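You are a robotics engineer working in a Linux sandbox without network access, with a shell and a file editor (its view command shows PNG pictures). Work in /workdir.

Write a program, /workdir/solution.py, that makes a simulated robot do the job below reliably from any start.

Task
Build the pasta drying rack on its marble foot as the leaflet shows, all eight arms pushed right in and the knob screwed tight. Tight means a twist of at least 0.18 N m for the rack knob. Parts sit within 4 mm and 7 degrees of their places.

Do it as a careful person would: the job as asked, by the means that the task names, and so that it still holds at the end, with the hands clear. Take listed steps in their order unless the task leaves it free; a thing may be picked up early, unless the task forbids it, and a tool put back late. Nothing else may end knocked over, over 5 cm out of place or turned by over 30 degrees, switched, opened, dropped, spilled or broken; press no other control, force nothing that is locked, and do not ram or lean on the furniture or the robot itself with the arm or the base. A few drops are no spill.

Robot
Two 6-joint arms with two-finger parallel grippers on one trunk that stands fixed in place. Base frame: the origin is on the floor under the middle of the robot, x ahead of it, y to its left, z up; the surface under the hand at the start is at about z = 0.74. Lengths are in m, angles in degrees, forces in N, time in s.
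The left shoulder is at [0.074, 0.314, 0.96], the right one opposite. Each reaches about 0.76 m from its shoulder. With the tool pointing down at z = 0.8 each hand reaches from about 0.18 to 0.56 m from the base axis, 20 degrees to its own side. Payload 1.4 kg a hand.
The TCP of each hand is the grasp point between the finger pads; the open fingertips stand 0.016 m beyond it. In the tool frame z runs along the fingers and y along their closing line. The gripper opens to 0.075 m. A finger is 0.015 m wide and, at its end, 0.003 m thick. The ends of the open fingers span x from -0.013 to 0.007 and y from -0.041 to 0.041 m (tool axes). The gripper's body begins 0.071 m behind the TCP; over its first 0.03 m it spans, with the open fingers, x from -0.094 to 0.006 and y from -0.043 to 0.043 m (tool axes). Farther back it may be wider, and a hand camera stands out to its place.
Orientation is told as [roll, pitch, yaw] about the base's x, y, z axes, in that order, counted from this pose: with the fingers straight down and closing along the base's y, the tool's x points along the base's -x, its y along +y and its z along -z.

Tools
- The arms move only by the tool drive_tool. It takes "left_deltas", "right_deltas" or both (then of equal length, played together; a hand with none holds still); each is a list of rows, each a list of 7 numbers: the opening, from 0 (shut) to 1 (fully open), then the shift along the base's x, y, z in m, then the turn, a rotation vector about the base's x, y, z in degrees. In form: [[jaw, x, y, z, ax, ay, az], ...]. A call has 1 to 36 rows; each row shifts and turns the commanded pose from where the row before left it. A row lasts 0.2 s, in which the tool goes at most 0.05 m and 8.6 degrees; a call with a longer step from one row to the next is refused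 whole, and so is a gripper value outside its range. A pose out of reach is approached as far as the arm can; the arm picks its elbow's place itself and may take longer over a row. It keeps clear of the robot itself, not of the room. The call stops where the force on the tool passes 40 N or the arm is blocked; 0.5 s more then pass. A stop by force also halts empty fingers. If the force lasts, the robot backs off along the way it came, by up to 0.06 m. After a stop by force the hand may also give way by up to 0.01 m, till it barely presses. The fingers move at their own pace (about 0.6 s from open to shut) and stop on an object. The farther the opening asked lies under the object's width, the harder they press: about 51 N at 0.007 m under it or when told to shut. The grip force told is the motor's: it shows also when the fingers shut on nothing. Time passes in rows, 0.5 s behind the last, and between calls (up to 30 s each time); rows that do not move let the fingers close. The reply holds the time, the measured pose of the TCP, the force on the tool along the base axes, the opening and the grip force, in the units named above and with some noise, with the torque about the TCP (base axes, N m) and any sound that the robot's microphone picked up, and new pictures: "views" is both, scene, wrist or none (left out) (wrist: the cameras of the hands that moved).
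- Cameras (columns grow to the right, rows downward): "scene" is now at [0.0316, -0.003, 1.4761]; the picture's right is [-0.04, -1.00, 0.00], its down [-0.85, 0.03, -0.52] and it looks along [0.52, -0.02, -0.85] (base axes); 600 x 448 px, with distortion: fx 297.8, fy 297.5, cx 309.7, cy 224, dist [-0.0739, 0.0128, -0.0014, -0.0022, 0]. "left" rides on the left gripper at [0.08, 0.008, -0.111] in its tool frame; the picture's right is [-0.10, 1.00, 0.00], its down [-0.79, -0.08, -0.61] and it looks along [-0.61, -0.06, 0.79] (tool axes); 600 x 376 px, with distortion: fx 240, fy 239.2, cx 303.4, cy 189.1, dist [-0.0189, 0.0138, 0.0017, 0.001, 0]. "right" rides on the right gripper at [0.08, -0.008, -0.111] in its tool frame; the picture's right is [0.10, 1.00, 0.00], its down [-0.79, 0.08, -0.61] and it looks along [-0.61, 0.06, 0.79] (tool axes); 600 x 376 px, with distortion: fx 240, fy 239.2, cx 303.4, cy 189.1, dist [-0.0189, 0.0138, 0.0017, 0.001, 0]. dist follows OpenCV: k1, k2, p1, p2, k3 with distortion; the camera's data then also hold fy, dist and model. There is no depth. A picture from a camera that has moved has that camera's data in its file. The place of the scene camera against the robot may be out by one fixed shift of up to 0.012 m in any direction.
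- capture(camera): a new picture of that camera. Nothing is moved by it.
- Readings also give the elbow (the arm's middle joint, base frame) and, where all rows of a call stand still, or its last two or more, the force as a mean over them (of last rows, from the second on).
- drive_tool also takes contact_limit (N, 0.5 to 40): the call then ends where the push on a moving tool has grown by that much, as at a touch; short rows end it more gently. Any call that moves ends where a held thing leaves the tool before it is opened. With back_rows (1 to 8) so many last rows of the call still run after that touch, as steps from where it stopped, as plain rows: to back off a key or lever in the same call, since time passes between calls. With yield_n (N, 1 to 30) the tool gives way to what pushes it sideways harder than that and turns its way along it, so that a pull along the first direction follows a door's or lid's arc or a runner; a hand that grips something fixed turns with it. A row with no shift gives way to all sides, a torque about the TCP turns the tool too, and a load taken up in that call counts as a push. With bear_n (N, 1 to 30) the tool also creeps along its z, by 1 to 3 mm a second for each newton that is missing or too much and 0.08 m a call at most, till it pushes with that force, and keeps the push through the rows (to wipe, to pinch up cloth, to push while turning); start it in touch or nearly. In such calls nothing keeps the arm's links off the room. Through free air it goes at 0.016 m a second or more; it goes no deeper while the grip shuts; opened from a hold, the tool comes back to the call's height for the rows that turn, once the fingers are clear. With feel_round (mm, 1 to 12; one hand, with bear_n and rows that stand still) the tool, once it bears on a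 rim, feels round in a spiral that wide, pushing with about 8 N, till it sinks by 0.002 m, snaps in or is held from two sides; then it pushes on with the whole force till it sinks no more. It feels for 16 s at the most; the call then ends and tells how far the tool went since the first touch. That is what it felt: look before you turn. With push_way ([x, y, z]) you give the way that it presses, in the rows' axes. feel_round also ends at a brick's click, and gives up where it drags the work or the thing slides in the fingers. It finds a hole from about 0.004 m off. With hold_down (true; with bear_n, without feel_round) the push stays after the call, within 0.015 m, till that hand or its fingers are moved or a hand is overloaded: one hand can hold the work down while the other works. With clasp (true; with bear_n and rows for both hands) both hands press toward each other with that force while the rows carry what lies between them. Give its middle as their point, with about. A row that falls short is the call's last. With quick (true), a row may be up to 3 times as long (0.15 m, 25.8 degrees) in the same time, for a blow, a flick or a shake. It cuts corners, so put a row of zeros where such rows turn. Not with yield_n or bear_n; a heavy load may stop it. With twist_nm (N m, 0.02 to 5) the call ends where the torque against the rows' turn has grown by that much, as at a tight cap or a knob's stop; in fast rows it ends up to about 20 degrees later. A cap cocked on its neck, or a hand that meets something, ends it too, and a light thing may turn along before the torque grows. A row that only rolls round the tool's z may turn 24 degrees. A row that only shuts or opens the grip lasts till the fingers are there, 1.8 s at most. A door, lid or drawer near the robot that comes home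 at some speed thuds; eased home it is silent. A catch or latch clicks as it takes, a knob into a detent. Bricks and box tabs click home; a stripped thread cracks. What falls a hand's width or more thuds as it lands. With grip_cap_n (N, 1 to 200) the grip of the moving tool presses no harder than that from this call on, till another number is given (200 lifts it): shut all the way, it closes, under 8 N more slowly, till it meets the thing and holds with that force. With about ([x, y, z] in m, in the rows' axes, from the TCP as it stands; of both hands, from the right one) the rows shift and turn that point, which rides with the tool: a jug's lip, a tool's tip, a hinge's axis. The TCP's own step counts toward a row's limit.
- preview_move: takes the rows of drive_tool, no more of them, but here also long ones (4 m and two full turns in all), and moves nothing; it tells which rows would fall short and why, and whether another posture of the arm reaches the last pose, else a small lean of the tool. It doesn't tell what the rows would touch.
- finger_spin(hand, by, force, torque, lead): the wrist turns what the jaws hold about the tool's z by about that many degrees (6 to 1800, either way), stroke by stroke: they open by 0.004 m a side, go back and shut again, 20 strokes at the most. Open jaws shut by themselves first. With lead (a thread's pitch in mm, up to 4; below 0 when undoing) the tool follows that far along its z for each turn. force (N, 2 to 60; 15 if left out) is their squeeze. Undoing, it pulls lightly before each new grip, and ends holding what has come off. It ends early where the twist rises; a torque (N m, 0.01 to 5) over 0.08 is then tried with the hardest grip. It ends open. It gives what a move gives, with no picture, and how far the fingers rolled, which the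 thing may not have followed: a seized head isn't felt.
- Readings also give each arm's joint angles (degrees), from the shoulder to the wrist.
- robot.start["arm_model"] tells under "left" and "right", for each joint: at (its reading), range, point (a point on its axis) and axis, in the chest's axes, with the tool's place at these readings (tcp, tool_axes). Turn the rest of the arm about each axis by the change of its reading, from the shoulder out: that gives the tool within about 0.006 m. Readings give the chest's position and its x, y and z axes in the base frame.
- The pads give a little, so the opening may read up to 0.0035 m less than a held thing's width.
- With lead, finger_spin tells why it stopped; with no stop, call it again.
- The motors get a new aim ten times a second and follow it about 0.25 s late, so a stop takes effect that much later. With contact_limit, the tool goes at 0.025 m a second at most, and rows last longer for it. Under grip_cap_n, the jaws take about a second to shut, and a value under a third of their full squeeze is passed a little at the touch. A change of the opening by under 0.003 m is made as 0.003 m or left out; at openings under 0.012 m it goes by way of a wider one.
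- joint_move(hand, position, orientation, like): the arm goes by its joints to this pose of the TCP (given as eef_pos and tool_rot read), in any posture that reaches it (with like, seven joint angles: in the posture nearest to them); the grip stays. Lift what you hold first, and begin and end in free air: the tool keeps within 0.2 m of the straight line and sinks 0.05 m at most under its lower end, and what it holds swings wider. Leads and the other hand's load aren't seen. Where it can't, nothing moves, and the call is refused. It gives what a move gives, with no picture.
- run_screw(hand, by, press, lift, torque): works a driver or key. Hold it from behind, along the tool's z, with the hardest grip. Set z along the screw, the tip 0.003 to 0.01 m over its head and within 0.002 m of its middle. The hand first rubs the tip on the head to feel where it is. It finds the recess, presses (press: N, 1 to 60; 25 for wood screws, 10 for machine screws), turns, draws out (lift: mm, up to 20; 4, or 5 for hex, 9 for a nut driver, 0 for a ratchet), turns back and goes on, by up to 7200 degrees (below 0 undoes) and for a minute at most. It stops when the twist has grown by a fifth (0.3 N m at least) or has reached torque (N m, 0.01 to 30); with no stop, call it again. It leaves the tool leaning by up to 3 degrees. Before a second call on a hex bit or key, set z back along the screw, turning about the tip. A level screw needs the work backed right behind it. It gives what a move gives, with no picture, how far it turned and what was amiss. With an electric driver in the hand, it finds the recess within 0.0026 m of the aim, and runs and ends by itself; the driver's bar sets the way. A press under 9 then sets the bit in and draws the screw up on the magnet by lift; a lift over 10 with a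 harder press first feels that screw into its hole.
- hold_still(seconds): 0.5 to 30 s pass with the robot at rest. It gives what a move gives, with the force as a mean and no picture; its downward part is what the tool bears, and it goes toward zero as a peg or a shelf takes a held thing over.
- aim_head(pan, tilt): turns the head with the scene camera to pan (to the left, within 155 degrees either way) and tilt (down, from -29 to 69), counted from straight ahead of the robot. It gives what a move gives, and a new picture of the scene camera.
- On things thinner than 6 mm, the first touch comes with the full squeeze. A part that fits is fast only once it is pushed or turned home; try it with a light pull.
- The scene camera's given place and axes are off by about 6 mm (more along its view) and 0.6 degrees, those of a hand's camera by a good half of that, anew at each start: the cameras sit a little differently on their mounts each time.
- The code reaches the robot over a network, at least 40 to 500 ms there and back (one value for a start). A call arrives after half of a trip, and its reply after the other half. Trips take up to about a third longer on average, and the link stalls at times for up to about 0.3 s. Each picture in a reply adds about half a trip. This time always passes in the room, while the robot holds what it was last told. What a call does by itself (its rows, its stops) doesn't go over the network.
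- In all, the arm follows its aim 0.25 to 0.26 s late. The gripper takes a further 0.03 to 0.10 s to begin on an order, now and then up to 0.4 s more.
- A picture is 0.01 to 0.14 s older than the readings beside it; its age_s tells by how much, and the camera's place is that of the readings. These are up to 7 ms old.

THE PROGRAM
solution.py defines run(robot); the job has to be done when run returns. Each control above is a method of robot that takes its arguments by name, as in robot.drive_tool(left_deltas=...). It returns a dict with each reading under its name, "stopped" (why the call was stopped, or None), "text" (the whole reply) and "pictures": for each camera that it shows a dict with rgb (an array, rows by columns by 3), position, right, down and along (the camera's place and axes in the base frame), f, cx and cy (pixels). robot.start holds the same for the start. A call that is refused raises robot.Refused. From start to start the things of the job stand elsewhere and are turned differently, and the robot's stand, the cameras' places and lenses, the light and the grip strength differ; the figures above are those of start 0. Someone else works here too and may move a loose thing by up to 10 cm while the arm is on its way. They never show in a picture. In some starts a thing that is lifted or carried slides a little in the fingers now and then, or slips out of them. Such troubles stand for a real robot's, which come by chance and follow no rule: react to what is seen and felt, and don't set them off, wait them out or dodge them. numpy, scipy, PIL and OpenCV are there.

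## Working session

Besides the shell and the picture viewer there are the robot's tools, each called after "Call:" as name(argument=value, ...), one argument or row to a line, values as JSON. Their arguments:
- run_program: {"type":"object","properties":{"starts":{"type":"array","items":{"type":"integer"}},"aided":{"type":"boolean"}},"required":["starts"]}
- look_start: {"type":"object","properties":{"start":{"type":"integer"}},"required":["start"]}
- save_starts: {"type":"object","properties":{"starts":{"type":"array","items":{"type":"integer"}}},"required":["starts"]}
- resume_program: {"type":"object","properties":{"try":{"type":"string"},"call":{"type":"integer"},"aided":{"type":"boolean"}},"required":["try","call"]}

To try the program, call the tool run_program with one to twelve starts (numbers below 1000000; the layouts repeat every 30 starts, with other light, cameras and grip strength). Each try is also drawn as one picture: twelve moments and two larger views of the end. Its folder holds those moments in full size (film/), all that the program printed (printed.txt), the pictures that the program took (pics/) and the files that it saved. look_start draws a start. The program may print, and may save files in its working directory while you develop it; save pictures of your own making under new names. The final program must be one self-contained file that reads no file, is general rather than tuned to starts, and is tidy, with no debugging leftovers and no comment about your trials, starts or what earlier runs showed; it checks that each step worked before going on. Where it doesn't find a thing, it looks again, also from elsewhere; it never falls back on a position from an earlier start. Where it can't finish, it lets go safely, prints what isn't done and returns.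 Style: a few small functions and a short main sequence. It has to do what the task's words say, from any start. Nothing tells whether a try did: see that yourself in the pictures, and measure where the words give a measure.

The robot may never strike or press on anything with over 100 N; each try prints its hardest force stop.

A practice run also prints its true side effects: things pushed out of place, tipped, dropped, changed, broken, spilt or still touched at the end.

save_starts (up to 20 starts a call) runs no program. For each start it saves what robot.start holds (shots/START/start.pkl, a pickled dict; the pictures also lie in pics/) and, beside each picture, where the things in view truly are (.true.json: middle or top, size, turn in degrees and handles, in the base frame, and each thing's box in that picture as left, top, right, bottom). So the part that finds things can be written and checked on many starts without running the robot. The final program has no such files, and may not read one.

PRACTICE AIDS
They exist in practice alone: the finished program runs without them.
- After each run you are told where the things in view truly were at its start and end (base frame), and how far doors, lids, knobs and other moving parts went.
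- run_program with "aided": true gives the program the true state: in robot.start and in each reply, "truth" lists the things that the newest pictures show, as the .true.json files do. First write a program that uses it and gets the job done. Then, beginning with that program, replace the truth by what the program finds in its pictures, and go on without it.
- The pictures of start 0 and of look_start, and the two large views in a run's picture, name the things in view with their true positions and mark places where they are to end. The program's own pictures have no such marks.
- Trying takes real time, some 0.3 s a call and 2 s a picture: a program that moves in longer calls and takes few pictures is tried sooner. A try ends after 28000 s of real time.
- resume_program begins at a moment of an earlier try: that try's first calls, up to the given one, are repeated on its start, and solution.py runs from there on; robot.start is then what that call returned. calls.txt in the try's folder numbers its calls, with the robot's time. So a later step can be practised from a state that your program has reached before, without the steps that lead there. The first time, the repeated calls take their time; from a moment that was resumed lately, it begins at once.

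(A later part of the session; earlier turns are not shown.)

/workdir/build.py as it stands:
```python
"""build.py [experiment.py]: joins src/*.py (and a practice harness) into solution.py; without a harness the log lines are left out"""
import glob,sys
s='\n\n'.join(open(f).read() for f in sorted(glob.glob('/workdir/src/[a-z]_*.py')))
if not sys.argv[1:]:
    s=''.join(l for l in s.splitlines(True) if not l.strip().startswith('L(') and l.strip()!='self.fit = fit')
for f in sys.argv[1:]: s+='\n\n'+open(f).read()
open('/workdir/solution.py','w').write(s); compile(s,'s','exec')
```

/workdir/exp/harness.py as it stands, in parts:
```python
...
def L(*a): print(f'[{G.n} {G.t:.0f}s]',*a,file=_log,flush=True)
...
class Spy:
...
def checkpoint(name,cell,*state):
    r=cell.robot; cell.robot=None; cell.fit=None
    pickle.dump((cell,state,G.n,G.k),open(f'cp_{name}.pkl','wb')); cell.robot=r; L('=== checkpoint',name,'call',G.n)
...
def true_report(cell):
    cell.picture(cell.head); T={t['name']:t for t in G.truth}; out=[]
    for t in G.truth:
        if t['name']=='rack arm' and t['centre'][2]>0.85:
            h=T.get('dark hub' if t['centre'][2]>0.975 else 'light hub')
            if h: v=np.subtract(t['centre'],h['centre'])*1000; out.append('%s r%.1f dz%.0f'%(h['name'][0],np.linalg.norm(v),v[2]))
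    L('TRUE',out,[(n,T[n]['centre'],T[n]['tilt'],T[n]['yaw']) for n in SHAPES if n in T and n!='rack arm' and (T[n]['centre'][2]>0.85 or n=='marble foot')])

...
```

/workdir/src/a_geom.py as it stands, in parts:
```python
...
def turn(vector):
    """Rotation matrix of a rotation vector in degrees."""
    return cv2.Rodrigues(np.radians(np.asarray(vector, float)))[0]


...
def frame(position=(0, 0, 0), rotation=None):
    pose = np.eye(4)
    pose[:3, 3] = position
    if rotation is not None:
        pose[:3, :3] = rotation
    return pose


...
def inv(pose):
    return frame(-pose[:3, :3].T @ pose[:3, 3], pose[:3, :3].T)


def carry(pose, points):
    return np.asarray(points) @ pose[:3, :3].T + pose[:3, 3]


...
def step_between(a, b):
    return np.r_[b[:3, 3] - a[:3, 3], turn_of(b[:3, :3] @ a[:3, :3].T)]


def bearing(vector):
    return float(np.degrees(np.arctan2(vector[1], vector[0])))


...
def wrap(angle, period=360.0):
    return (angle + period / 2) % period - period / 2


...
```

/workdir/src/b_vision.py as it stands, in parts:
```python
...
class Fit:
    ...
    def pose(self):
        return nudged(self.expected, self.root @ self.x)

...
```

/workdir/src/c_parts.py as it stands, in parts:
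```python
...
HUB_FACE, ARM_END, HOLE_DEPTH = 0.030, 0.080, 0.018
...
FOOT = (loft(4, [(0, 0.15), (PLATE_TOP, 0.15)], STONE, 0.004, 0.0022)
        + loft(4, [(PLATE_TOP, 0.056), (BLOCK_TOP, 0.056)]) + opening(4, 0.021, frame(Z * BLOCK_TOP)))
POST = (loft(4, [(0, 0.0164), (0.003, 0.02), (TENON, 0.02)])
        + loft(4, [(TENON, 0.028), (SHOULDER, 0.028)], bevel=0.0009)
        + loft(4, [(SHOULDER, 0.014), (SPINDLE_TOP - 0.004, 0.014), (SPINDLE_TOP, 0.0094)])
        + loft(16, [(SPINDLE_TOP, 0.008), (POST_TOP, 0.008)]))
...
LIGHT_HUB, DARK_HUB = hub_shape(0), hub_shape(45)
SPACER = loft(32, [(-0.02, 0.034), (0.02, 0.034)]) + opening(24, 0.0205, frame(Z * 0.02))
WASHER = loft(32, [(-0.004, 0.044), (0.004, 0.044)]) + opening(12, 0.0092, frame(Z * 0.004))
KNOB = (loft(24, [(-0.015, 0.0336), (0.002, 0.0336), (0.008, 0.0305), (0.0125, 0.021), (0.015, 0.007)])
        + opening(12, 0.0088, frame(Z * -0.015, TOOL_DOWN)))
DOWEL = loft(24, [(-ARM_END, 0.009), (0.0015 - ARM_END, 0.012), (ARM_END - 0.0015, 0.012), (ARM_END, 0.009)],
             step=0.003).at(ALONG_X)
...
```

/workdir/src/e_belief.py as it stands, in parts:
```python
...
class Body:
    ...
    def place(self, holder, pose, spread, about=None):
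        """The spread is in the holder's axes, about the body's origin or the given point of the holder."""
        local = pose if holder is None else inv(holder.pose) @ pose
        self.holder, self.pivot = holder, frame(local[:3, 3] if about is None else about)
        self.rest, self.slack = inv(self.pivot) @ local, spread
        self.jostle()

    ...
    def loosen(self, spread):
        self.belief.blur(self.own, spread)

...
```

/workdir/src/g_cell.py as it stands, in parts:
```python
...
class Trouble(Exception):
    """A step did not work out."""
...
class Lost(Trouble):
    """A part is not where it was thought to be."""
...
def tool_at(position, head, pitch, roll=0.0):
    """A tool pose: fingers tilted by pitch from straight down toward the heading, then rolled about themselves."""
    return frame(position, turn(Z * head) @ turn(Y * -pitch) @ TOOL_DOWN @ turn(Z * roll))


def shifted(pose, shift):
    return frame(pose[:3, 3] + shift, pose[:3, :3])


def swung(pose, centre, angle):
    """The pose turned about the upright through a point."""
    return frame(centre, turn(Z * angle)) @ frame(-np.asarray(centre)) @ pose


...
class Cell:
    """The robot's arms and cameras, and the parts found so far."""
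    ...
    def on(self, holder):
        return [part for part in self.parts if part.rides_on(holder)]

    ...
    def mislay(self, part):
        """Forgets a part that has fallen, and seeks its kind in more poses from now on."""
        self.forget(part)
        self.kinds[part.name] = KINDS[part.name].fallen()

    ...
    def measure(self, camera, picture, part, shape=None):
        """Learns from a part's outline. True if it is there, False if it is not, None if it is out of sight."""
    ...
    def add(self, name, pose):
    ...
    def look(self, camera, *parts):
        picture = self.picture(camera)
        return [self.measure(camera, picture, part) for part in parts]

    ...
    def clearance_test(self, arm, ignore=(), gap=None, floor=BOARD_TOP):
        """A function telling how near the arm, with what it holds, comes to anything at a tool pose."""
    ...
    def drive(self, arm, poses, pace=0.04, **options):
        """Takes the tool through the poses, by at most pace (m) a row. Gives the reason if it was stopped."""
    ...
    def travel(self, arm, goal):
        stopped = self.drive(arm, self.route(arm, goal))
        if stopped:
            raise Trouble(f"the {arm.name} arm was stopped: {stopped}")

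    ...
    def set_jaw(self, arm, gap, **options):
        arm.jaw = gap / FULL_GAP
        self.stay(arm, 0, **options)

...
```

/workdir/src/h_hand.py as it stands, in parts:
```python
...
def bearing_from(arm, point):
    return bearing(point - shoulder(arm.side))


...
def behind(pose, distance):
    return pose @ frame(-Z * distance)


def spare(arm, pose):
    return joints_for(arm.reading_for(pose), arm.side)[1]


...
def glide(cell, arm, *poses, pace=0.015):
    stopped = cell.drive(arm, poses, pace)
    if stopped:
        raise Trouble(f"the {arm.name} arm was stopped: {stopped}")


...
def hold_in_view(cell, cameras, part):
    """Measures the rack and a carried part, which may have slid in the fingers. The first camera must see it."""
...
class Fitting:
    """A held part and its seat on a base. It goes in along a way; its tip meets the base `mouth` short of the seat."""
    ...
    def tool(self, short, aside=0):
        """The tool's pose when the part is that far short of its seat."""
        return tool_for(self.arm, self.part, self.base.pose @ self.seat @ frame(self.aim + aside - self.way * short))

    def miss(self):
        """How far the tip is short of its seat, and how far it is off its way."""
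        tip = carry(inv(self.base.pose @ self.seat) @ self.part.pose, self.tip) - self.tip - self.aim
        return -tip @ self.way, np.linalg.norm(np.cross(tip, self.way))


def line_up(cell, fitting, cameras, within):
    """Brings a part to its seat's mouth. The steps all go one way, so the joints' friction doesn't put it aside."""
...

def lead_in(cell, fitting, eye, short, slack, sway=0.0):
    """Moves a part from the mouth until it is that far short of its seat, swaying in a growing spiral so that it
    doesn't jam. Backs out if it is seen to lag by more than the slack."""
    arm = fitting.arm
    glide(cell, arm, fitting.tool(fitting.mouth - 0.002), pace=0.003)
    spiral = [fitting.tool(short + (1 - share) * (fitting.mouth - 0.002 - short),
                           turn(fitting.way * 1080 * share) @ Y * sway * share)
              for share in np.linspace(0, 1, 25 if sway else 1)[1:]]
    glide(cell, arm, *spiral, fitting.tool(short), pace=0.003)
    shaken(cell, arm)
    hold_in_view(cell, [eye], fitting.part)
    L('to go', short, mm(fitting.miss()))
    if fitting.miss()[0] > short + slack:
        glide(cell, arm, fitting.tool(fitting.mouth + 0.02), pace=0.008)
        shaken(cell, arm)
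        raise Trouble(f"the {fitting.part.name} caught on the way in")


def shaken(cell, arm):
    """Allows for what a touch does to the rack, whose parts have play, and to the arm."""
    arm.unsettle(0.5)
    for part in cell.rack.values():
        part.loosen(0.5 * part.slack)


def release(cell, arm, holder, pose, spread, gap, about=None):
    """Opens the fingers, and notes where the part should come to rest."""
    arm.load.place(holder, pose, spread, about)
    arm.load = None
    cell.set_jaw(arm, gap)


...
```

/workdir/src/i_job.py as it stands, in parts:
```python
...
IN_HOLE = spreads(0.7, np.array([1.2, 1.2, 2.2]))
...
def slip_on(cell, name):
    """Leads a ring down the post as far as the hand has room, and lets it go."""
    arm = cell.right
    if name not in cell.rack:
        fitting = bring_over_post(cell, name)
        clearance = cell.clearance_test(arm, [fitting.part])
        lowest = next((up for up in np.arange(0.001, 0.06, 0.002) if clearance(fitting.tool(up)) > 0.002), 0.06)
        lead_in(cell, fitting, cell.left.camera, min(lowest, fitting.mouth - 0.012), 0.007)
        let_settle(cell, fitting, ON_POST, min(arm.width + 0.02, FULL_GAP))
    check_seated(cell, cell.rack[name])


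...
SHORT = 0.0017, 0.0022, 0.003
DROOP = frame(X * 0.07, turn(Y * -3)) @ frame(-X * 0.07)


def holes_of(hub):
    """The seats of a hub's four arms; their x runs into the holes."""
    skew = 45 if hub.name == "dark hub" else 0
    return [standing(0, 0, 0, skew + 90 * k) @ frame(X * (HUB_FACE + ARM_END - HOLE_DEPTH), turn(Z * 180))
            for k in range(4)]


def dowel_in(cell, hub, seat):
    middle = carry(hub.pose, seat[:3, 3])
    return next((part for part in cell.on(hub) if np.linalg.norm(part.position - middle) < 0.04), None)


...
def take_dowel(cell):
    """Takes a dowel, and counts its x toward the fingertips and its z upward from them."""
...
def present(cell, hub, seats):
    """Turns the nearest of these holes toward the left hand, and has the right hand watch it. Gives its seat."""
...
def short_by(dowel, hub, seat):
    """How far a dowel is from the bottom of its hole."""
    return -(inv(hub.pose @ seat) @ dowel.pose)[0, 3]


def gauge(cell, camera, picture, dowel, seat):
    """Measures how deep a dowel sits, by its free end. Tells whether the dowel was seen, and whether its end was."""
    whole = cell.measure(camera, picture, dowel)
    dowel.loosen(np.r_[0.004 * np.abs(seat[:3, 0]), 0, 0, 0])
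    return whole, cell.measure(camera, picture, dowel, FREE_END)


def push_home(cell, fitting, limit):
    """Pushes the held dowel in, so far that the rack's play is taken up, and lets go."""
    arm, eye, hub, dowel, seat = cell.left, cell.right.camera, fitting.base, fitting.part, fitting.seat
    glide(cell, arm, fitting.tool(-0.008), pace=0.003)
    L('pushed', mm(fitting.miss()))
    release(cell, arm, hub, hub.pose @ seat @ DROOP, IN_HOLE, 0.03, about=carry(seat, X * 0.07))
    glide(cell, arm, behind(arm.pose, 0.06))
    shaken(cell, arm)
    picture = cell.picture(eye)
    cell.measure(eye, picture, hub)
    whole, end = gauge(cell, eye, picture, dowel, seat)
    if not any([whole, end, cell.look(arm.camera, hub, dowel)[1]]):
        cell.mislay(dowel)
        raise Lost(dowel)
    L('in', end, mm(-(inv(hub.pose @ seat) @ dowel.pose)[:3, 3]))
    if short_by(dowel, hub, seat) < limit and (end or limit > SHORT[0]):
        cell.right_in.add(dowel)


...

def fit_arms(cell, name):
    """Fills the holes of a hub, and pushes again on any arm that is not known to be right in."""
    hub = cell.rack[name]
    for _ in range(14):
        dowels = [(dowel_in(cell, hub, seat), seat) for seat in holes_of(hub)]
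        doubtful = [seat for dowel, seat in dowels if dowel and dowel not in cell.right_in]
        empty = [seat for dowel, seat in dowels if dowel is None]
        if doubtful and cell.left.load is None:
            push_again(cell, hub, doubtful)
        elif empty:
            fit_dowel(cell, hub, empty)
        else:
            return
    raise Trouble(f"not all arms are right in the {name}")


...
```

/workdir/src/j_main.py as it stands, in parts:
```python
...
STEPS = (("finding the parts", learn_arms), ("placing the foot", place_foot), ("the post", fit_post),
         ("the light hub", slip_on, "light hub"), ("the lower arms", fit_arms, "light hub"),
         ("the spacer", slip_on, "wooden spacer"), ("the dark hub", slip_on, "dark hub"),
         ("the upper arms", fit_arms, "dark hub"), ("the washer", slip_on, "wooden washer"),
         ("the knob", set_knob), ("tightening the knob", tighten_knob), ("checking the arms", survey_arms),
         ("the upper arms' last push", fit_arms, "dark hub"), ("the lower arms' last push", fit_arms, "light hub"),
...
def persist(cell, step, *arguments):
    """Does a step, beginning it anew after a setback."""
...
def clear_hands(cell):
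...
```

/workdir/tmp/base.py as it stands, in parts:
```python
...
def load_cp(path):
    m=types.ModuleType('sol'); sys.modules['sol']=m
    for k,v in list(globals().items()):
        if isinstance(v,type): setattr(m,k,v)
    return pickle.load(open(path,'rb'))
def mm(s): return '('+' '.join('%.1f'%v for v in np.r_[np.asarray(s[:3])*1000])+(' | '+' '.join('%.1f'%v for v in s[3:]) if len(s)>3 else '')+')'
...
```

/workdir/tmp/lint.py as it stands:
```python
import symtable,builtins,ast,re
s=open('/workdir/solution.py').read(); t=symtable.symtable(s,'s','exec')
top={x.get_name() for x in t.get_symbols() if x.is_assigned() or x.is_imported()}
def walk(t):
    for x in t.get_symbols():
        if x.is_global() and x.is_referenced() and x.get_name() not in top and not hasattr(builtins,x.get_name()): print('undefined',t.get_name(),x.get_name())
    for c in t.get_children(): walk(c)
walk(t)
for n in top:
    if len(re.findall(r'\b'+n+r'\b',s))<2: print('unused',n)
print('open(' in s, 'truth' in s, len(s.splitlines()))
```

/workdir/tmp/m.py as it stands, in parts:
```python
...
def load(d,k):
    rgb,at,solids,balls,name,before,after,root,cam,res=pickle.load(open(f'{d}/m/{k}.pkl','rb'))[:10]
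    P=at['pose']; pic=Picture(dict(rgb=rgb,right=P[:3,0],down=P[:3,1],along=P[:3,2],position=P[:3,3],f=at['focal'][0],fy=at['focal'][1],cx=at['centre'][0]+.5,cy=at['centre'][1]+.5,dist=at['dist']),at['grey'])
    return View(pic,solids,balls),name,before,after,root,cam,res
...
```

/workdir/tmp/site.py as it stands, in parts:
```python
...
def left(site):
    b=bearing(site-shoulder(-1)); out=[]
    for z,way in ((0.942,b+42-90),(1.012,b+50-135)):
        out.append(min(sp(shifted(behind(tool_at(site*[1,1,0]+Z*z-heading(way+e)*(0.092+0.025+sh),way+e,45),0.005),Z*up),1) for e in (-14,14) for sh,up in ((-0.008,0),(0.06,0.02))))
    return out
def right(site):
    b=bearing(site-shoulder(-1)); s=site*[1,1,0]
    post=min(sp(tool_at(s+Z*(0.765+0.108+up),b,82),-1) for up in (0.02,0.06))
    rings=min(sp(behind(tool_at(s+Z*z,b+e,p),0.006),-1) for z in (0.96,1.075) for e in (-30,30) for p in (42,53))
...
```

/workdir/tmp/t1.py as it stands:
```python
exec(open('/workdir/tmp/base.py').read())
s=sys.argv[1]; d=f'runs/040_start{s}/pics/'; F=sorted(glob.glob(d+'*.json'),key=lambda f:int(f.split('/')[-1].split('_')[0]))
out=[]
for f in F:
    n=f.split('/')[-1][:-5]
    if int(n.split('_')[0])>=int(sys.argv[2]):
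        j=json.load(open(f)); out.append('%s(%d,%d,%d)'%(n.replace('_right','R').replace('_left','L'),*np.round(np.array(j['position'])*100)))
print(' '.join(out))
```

View /workdir/tmp/a.png

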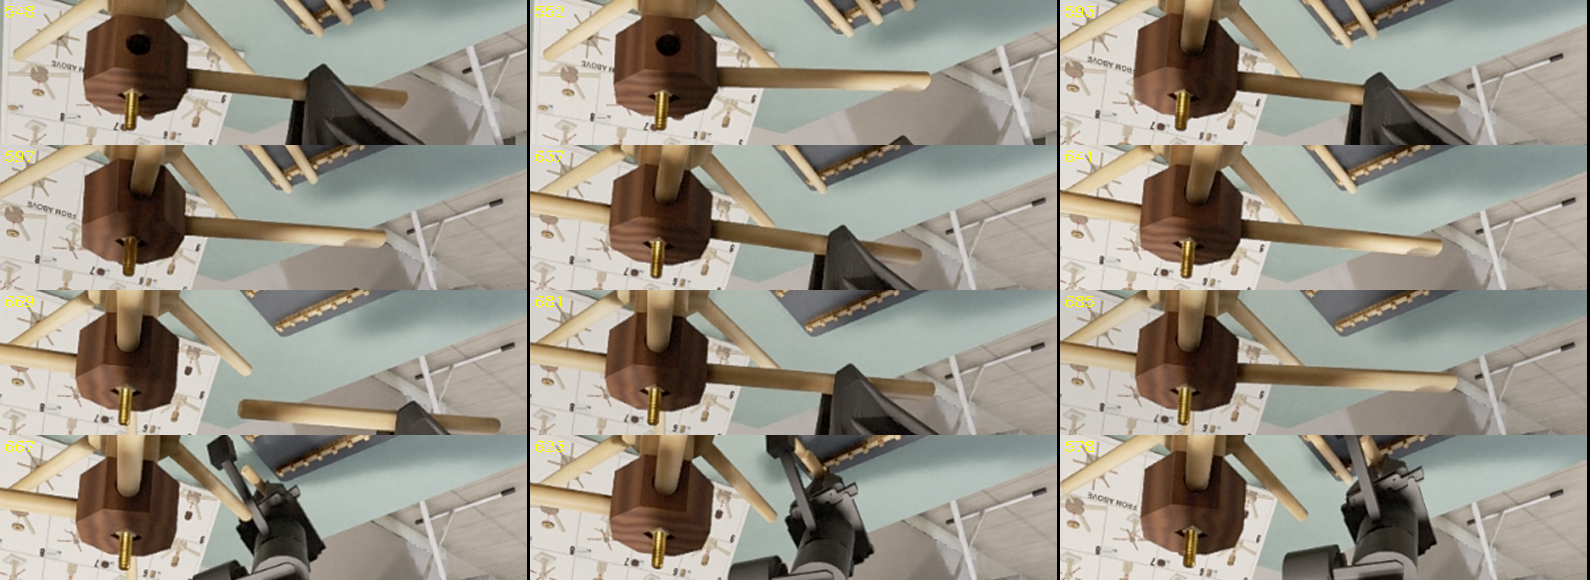

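```bash
cd /workdir && diff src_old5/i_job.py src/i_job.py; diff runs/036_start300/solution.py final_v1.py | grep -c '^[<>]'; python3 tmp/t1.py 1044 380 | tr ' ' '\n' | awk -F'(' '{printf "%s ",$1}' | cut -c1-1100
```

```text
31a32
>     middle = np.clip((left + right - 0.05) / 2, -0.12, -0.03)
36,37c37,38
<         return np.hypot(site[0] - 0.455, site[1] - np.clip((left + right - 0.05) / 2, -0.12, -0.03)) + 3 * max(0, 0.13 - room)
<     return min((np.array([x, y, TABLE]) for x in np.arange(0.38, 0.58, 0.01) for y in np.arange(-0.2, 0.1, 0.01)), key=cost)
---
>         return np.hypot(site[0] - 0.455, site[1] - middle) + 3 * max(0, 0.13 - room)
>     return min(map(np.array, product(np.arange(0.38, 0.58, 0.01), np.arange(-0.2, 0.1, 0.01), [TABLE])), key=cost)
44c45,46
<     arm = cell.left if cell.right.load or (cell.loose("marble foot") or [cell.right])[0].pose[1, 3] > 0.05 else cell.right
---
>     on_left = any(foot.position[1] > 0.05 for foot in cell.loose("marble foot"))
>     arm = cell.left if on_left or cell.right.load else cell.right
86c88,89
<                 yield 3 * max(0, 14 - reach), tool_at(carry(post.pose, Z * along) + Z * 0.001, bearing(post.pose[:3, 2]), pitch)
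---
>                 point = carry(post.pose, Z * along) + Z * 0.001
>                 yield 3 * max(0, 14 - reach), tool_at(point, bearing(post.pose[:3, 2]), pitch)
118c121,122
<     cell.confirm([cell.left.camera, cell.right.camera], part, *(other for other in cell.rack.values() if other is not part))
---
>     others = [other for other in cell.rack.values() if other is not part]
>     cell.confirm([cell.left.camera, cell.right.camera], part, *others)
134a139,140
>     if part.pose[2, 2] < 0.5:
>         return []
138c144
<             for angle in range(0, 360, 45 if period == 90 else 15) for up in (0, 0.003)
---
>             for angle in range(0, 360, 45 if period == 90 else 15) for up in (0, 0.003, 0.006, 0.008)
197,198c203,204
<         stopped = cell.drive(arm, [grip(head) for head in np.linspace(middle + 50, middle - 50, 45 if stops else 22)[1:]],
<                              0.045, twist_nm=0.3)
---
>         stroke = [grip(head) for head in np.linspace(middle + 50, middle - 50, 45 if stops else 22)[1:]]
>         stopped = cell.drive(arm, stroke, 0.045, twist_nm=0.3)
233c239,240
<     return next((part for part in cell.on(hub) if np.linalg.norm(part.position - carry(hub.pose, seat[:3, 3])) < 0.04), None)
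---
>     middle = carry(hub.pose, seat[:3, 3])
>     return next((part for part in cell.on(hub) if np.linalg.norm(part.position - middle) < 0.04), None)
239c246,247
<              behind(frame(dowel.position - 0.025 * tip, turn(tip * lean)) @ tool_at(Z * up, bearing(tip), pitch), 0.005))
---
>              frame(dowel.position - 0.025 * tip, turn(tip * lean))
>              @ behind(tool_at(Z * up, bearing(tip), pitch), 0.005))
320c328
<         cell.forget(dowel)
---
>         cell.mislay(dowel)
346c354
<         cell.forget(dowel)
---
>         cell.mislay(dowel)
385c393,394
<             if dowel and not (all(gauge(cell, cell.head, picture, dowel, seat)) and short_by(dowel, hub, seat) < SHORT[1]):
---
>             seen = dowel and all(gauge(cell, cell.head, picture, dowel, seat))
>             if not seen or short_by(dowel, hub, seat) >= SHORT[1]:
346
380L 384R 388R 389L 391R 392R 394L 396L 400L 404R 405L 407R 409R 411R 417R 420L 421R 424L 425R 428L 429R 432L 435L 436R 439R 441R 443R 448R 451L 452R 455L 456R 459L 460R 463L 464R 467L 468R 472L 475L 476R 478L 480L 482L 489L 491R 493R 494L 497R 498L 502R 503L 506R 507L 510R 511L 514R 518R 519L 521L 523L 525L 530L 533R 535R 544R 546R 547L 550R 551L 554R 555L 558R 563R 564L 566R 567R 569L 571L 575L 579R 580L 582L 584L 586L 592L 594R 596R 606R 608R 609L 612R 613L 616R 617L 620R 624R 625L 627L 630L 632L 637L 639R 641R 650R 652R 653L 656R 657L 660R 661L 665R 669R 670L 672R 674R 676R 683R 686L 687R 690L 691R 694L 695R 698L 701L 702R 705R 707R 709R 715R 718L 719R 722L 723R 726L 727R 730L 735L 736R 739L 740R 743L 744R 747L 750L 751R 753R 756R 760R 765R 770R 775R 780R 786R 791R 796R 802R 807R 813R 818R 823R 828R 833R 838R 844R 849R 854R 859R 864R 869R 876R 881L 882R 886_scene 889R 891R 900R 902R 911R 912R 914R 916R 920R 925R 931L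 932R 
```

```bash
cd /workdir && cp -r src src_old7 && python3 - <<'E'
def rep(p,pairs):
    s=open(p).read()
    for a,b in pairs:
        assert s.count(a)==1,(p,a,s.count(a))
        s=s.replace(a,b)
    open(p,'w').write(s)
s=open('src/h_hand.py').read()
a=s.index('def lead_in('); b=s.index('def shaken(')
s=s[:a]+'''def lead_in(cell, fitting, eye, short, slack, sway=0.0):
    """Moves a part from the mouth until it is that far short of its seat, swaying in a growing spiral so that it
    doesn't jam. Backs out the way it came if it is seen to lag by more than the slack, or anything else is amiss."""
    arm = fitting.arm
    spiral = [fitting.tool(short + (1 - share) * (fitting.mouth - 0.002 - short),
                           turn(fitting.way * 1080 * share) @ Y * sway * share)
              for share in np.linspace(0, 1, 25 if sway else 1)]
    try:
        glide(cell, arm, spiral[0], pace=0.003)
        glide(cell, arm, *spiral[1:], fitting.tool(short), pace=0.003)
        shaken(cell, arm)
        hold_in_view(cell, [eye], fitting.part)
        L('to go', short, mm(fitting.miss()))
        if fitting.miss()[0] > short + slack:
            raise Trouble(f"the {fitting.part.name} caught on the way in")
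    except Trouble:
        if arm.load:
            cell.drive(arm, [fitting.tool(fitting.mouth + 0.02)], 0.008)
        shaken(cell, arm)
        raise


'''+s[b:]
open('src/h_hand.py','w').write(s)
rep('src/i_job.py',[('''        lead_in(cell, fitting, cell.left.camera, min(lowest, fitting.mouth - 0.012), 0.007)
''','''        threaded = np.clip(lowest, fitting.mouth - 0.04, fitting.mouth - 0.012)
        rest_of_way = (fitting.base.pose @ fitting.seat)[:3, 2] * min(lowest - threaded, 0)
        lead_in(cell, fitting, cell.left.camera, threaded, 0.007)
        cell.drive(arm, [shifted(arm.pose, rest_of_way)], 0.004)
''')])
s=open('src/i_job.py').read()
a=s.index('def push_home('); b=s.index('def fit_arms(')
s=s[:a]+'''def inspect(cell, hub, seat, dowel):
    """Looks at a dowel in its hole with both hands' cameras. Tells whether its end was seen."""
    eye = cell.right.camera
    shaken(cell, cell.left)
    picture = cell.picture(eye)
    cell.measure(eye, picture, hub)
    whole, end = gauge(cell, eye, picture, dowel, seat)
    if not any([whole, end, cell.look(cell.left.camera, hub, dowel)[1]]):
        cell.mislay(dowel)
        raise Lost(dowel)
    L('in', end, mm(-(inv(hub.pose @ seat) @ dowel.pose)[:3, 3]))
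    return end


def pressing_way(hub, seat, dowel):
    """Tool poses that lead the front edge of the shut fingers down behind a dowel's free end, against it, and away.
    They rise as they press, so that the dowel hangs free in its hole."""
    x, y, z = carry(inv(hub.pose @ seat) @ dowel.pose, -X * ARM_END)
    x, home = min(x, -ARM_END), -ARM_END
    return [hub.pose @ seat @ tool_at(np.subtract(point, FINGER_FRONT), 0, 45) for point in (
        (x - 0.016, y, z + 0.045), (x - 0.016, y, z), (x - 0.006, y, z), (home + 0.01, y, 0), (home - 0.006, y, -0.002),
        (home - 0.016, y, 0.045))]


def press_home(cell, hub, seat, dowel):
    """Presses on a dowel's end until it is seen to be right in. The hand eases off, or the rack would rock it out."""
    arm = cell.left
    for limit in SHORT:
        over, level, near, home, free, away = pressing_way(hub, seat, dowel)
        glide(cell, arm, over)
        cell.set_jaw(arm, 0.003)
        glide(cell, arm, level, near, pace=0.008)
        cell.drive(arm, [home], 0.002)
        L('pressed', mm(step_between(arm.pose, home)))
        cell.drive(arm, [free], 0.002)
        glide(cell, arm, away)
        dowel.place(hub, hub.pose @ seat @ DROOP, IN_HOLE, about=carry(seat, X * 0.07))
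        if (inspect(cell, hub, seat, dowel) or limit > SHORT[0]) and short_by(dowel, hub, seat) < limit:
            cell.right_in.add(dowel)
            return


def fit_dowel(cell, hub, seats):
    arm, eye = cell.left, cell.right.camera
    dowel, seat = take_dowel(cell), present(cell, hub, seats)
    fitting = Fitting(arm, hub, seat, HOLE_DEPTH, X, X * ARM_END)
    cell.travel(arm, shifted(fitting.tool(0.06), Z * 0.02))
    hold_in_view(cell, [eye, arm.camera], dowel)
    line_up(cell, fitting, [eye, arm.camera], 0.001)
    lead_in(cell, fitting, eye, 0.005, 0.008, sway=0.0025)
    cell.drive(arm, [fitting.tool(PUSH())], 0.003)
    release(cell, arm, hub, hub.pose @ seat @ DROOP, IN_HOLE, 0.03, about=carry(seat, X * 0.07))
    glide(cell, arm, behind(arm.pose, 0.06))
    inspect(cell, hub, seat, dowel)
    press_home(cell, hub, seat, dowel)
    cell.setbacks = 0


def push_again(cell, hub, seats):
    """Turns a dowel that may stand out toward the left hand, and presses it home."""
    seat = present(cell, hub, seats)
    dowel = dowel_in(cell, hub, seat)
    cell.travel(cell.left, pressing_way(hub, seat, dowel)[0])
    dowel.loosen(IN_HOLE)
    inspect(cell, hub, seat, dowel)
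    press_home(cell, hub, seat, dowel)


'''+s[b:]
s=s.replace('''DROOP = frame(X * 0.07, turn(Y * -3)) @ frame(-X * 0.07)
''','''DROOP = frame(X * 0.07, turn(Y * -3)) @ frame(-X * 0.07)
FINGER_FRONT = 0.01, 0, 0.004  # from the TCP, with the fingers at 45 degrees
''')
open('src/i_job.py','w').write(s)
E
cat > tmp/t4.py <<'E'
exec(open('/workdir/tmp/base.py').read())
for f in sorted(glob.glob('runs/036_*/cp_7.pkl')):
    cell,_,_,_=load_cp(f)
    S={'marble foot':FOOT,'rack post':POST,'light hub':LIGHT_HUB,'dark hub':DARK_HUB,'wooden spacer':SPACER,'wooden washer':WASHER,'rack knob':KNOB,'rack arm':DOWEL}
    for p in cell.parts: p.shape=S[p.name]
    out=[]
    for n in ('light hub','dark hub'):
        hub=cell.rack[n]; dark=n[0]=='d'; last=bearing_from(cell.right,cell.site)+(50 if dark else 42); way=last-(135 if dark else 90)
        seat=min(holes_of(hub),key=lambda s:abs(wrap(way-bearing((hub.pose@s)[:3,0])))); d=dowel_in(cell,hub,seat)
        P=pressing_way(hub,seat,d); c=cell.clearance_test(cell.left,[d],0.003)
        for dev in (-14,0,14):
            Q=[swung(p,hub.position,way+dev-bearing((hub.pose@seat)[:3,0])) for p in P]
            out.append('%s%+d sp%.0f cl%.0f'%(n[0],dev,min(spare(cell.left,p) for p in Q),1000*min(c(p) for p in Q)))
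    print(f[14:17],np.round(cell.site[:2],2),' | '.join(out))
E
python3 tmp/t4.py
```

```text
300 [ 0.45 -0.03] l-14 sp39 cl14 | l+0 sp51 cl47 | l+14 sp34 cl25 | d-14 sp38 cl53 | d+0 sp47 cl53 | d+14 sp49 cl45
301 [ 0.45 -0.11] l-14 sp48 cl17 | l+0 sp56 cl50 | l+14 sp38 cl31 | d-14 sp39 cl53 | d+0 sp49 cl53 | d+14 sp52 cl49
302 [ 0.45 -0.07] l-14 sp42 cl13 | l+0 sp54 cl46 | l+14 sp36 cl35 | d-14 sp38 cl53 | d+0 sp47 cl53 | d+14 sp49 cl49
303 [ 0.45 -0.05] l-14 sp41 cl20 | l+0 sp51 cl53 | l+14 sp33 cl34 | d-14 sp38 cl53 | d+0 sp47 cl53 | d+14 sp49 cl51
304 [ 0.45 -0.03] l-14 sp39 cl21 | l+0 sp50 cl53 | l+14 sp32 cl21 | d-14 sp39 cl53 | d+0 sp47 cl53 | d+14 sp48 cl42
305 [ 0.45 -0.09] l-14 sp44 cl13 | l+0 sp54 cl46 | l+14 sp36 cl32 | d-14 sp39 cl53 | d+0 sp48 cl53 | d+14 sp50 cl49
306 [ 0.45 -0.03] l-14 sp39 cl23 | l+0 sp51 cl53 | l+14 sp34 cl27 | d-14 sp38 cl53 | d+0 sp47 cl53 | d+14 sp49 cl47
307 [ 0.45 -0.12] l-14 sp51 cl13 | l+0 sp55 cl46 | l+14 sp37 cl34 | d-14 sp36 cl53 | d+0 sp48 cl53 | d+14 sp51 cl51
308 [ 0.45 -0.03] l-14 sp38 cl31 | l+0 sp50 cl53 | l+14 sp33 cl19 | d-14 sp38 cl53 | d+0 sp47 cl53 | d+14 sp48 cl43
310 [ 0.45 -0.12] l-14 sp50 cl14 | l+0 sp53 cl48 | l+14 sp36 cl30 | d-14 sp34 cl53 | d+0 sp45 cl53 | d+14 sp49 cl47
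312 [ 0.45 -0.12] l-14 sp49 cl18 | l+0 sp55 cl52 | l+14 sp37 cl31 | d-14 sp38 cl53 | d+0 sp48 cl53 | d+14 sp51 cl48
319 [ 0.45 -0.03] l-14 sp39 cl13 | l+0 sp49 cl45 | l+14 sp31 cl33 | d-14 sp35 cl53 | d+0 sp44 cl53 | d+14 sp45 cl49
```

```bash
cd /workdir && cat > exp/press.py <<'E'
LIMIT=3000
G.push=[0.005,-0.008,0.005,-0.008,0.005,-0.008]
def PUSH():
    v=G.push.pop(0) if G.push else -0.005
    L('PUSH',v); return v
_release=release
def release(cell,arm,*a,**k):
    if arm.load.name=='rack arm':
        G.depth=''; L('before release'); cell.picture(cell.right.camera); G.depth=''
    _release(cell,arm,*a,**k)
_inspect=inspect
def inspect(*a):
    G.depth=''; return _inspect(*a)
def lower(cell):
    hub=cell.rack['light hub']
    while sum(p.name=='rack arm' for p in cell.on(hub))<2:
        fit_dowel(cell,hub,[s for s in holes_of(hub) if dowel_in(cell,hub,s) is None])
def main(robot):
    cell=Cell(Spy(robot))
    for i,(title,step,*a) in enumerate(STEPS[:8]):
        L('=== step',i,title)
        if i==4: persist(cell,lower)
        else: persist(cell,step,*a)
        checkpoint(str(i),cell)
    clear_hands(cell); true_report(cell); print('done')
E
python3 build.py exp/harness.py exp/press.py && python3 tmp/lint.py
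```

```text
unused restore
unused true_pose
unused named
unused real_run
True True 1980
```

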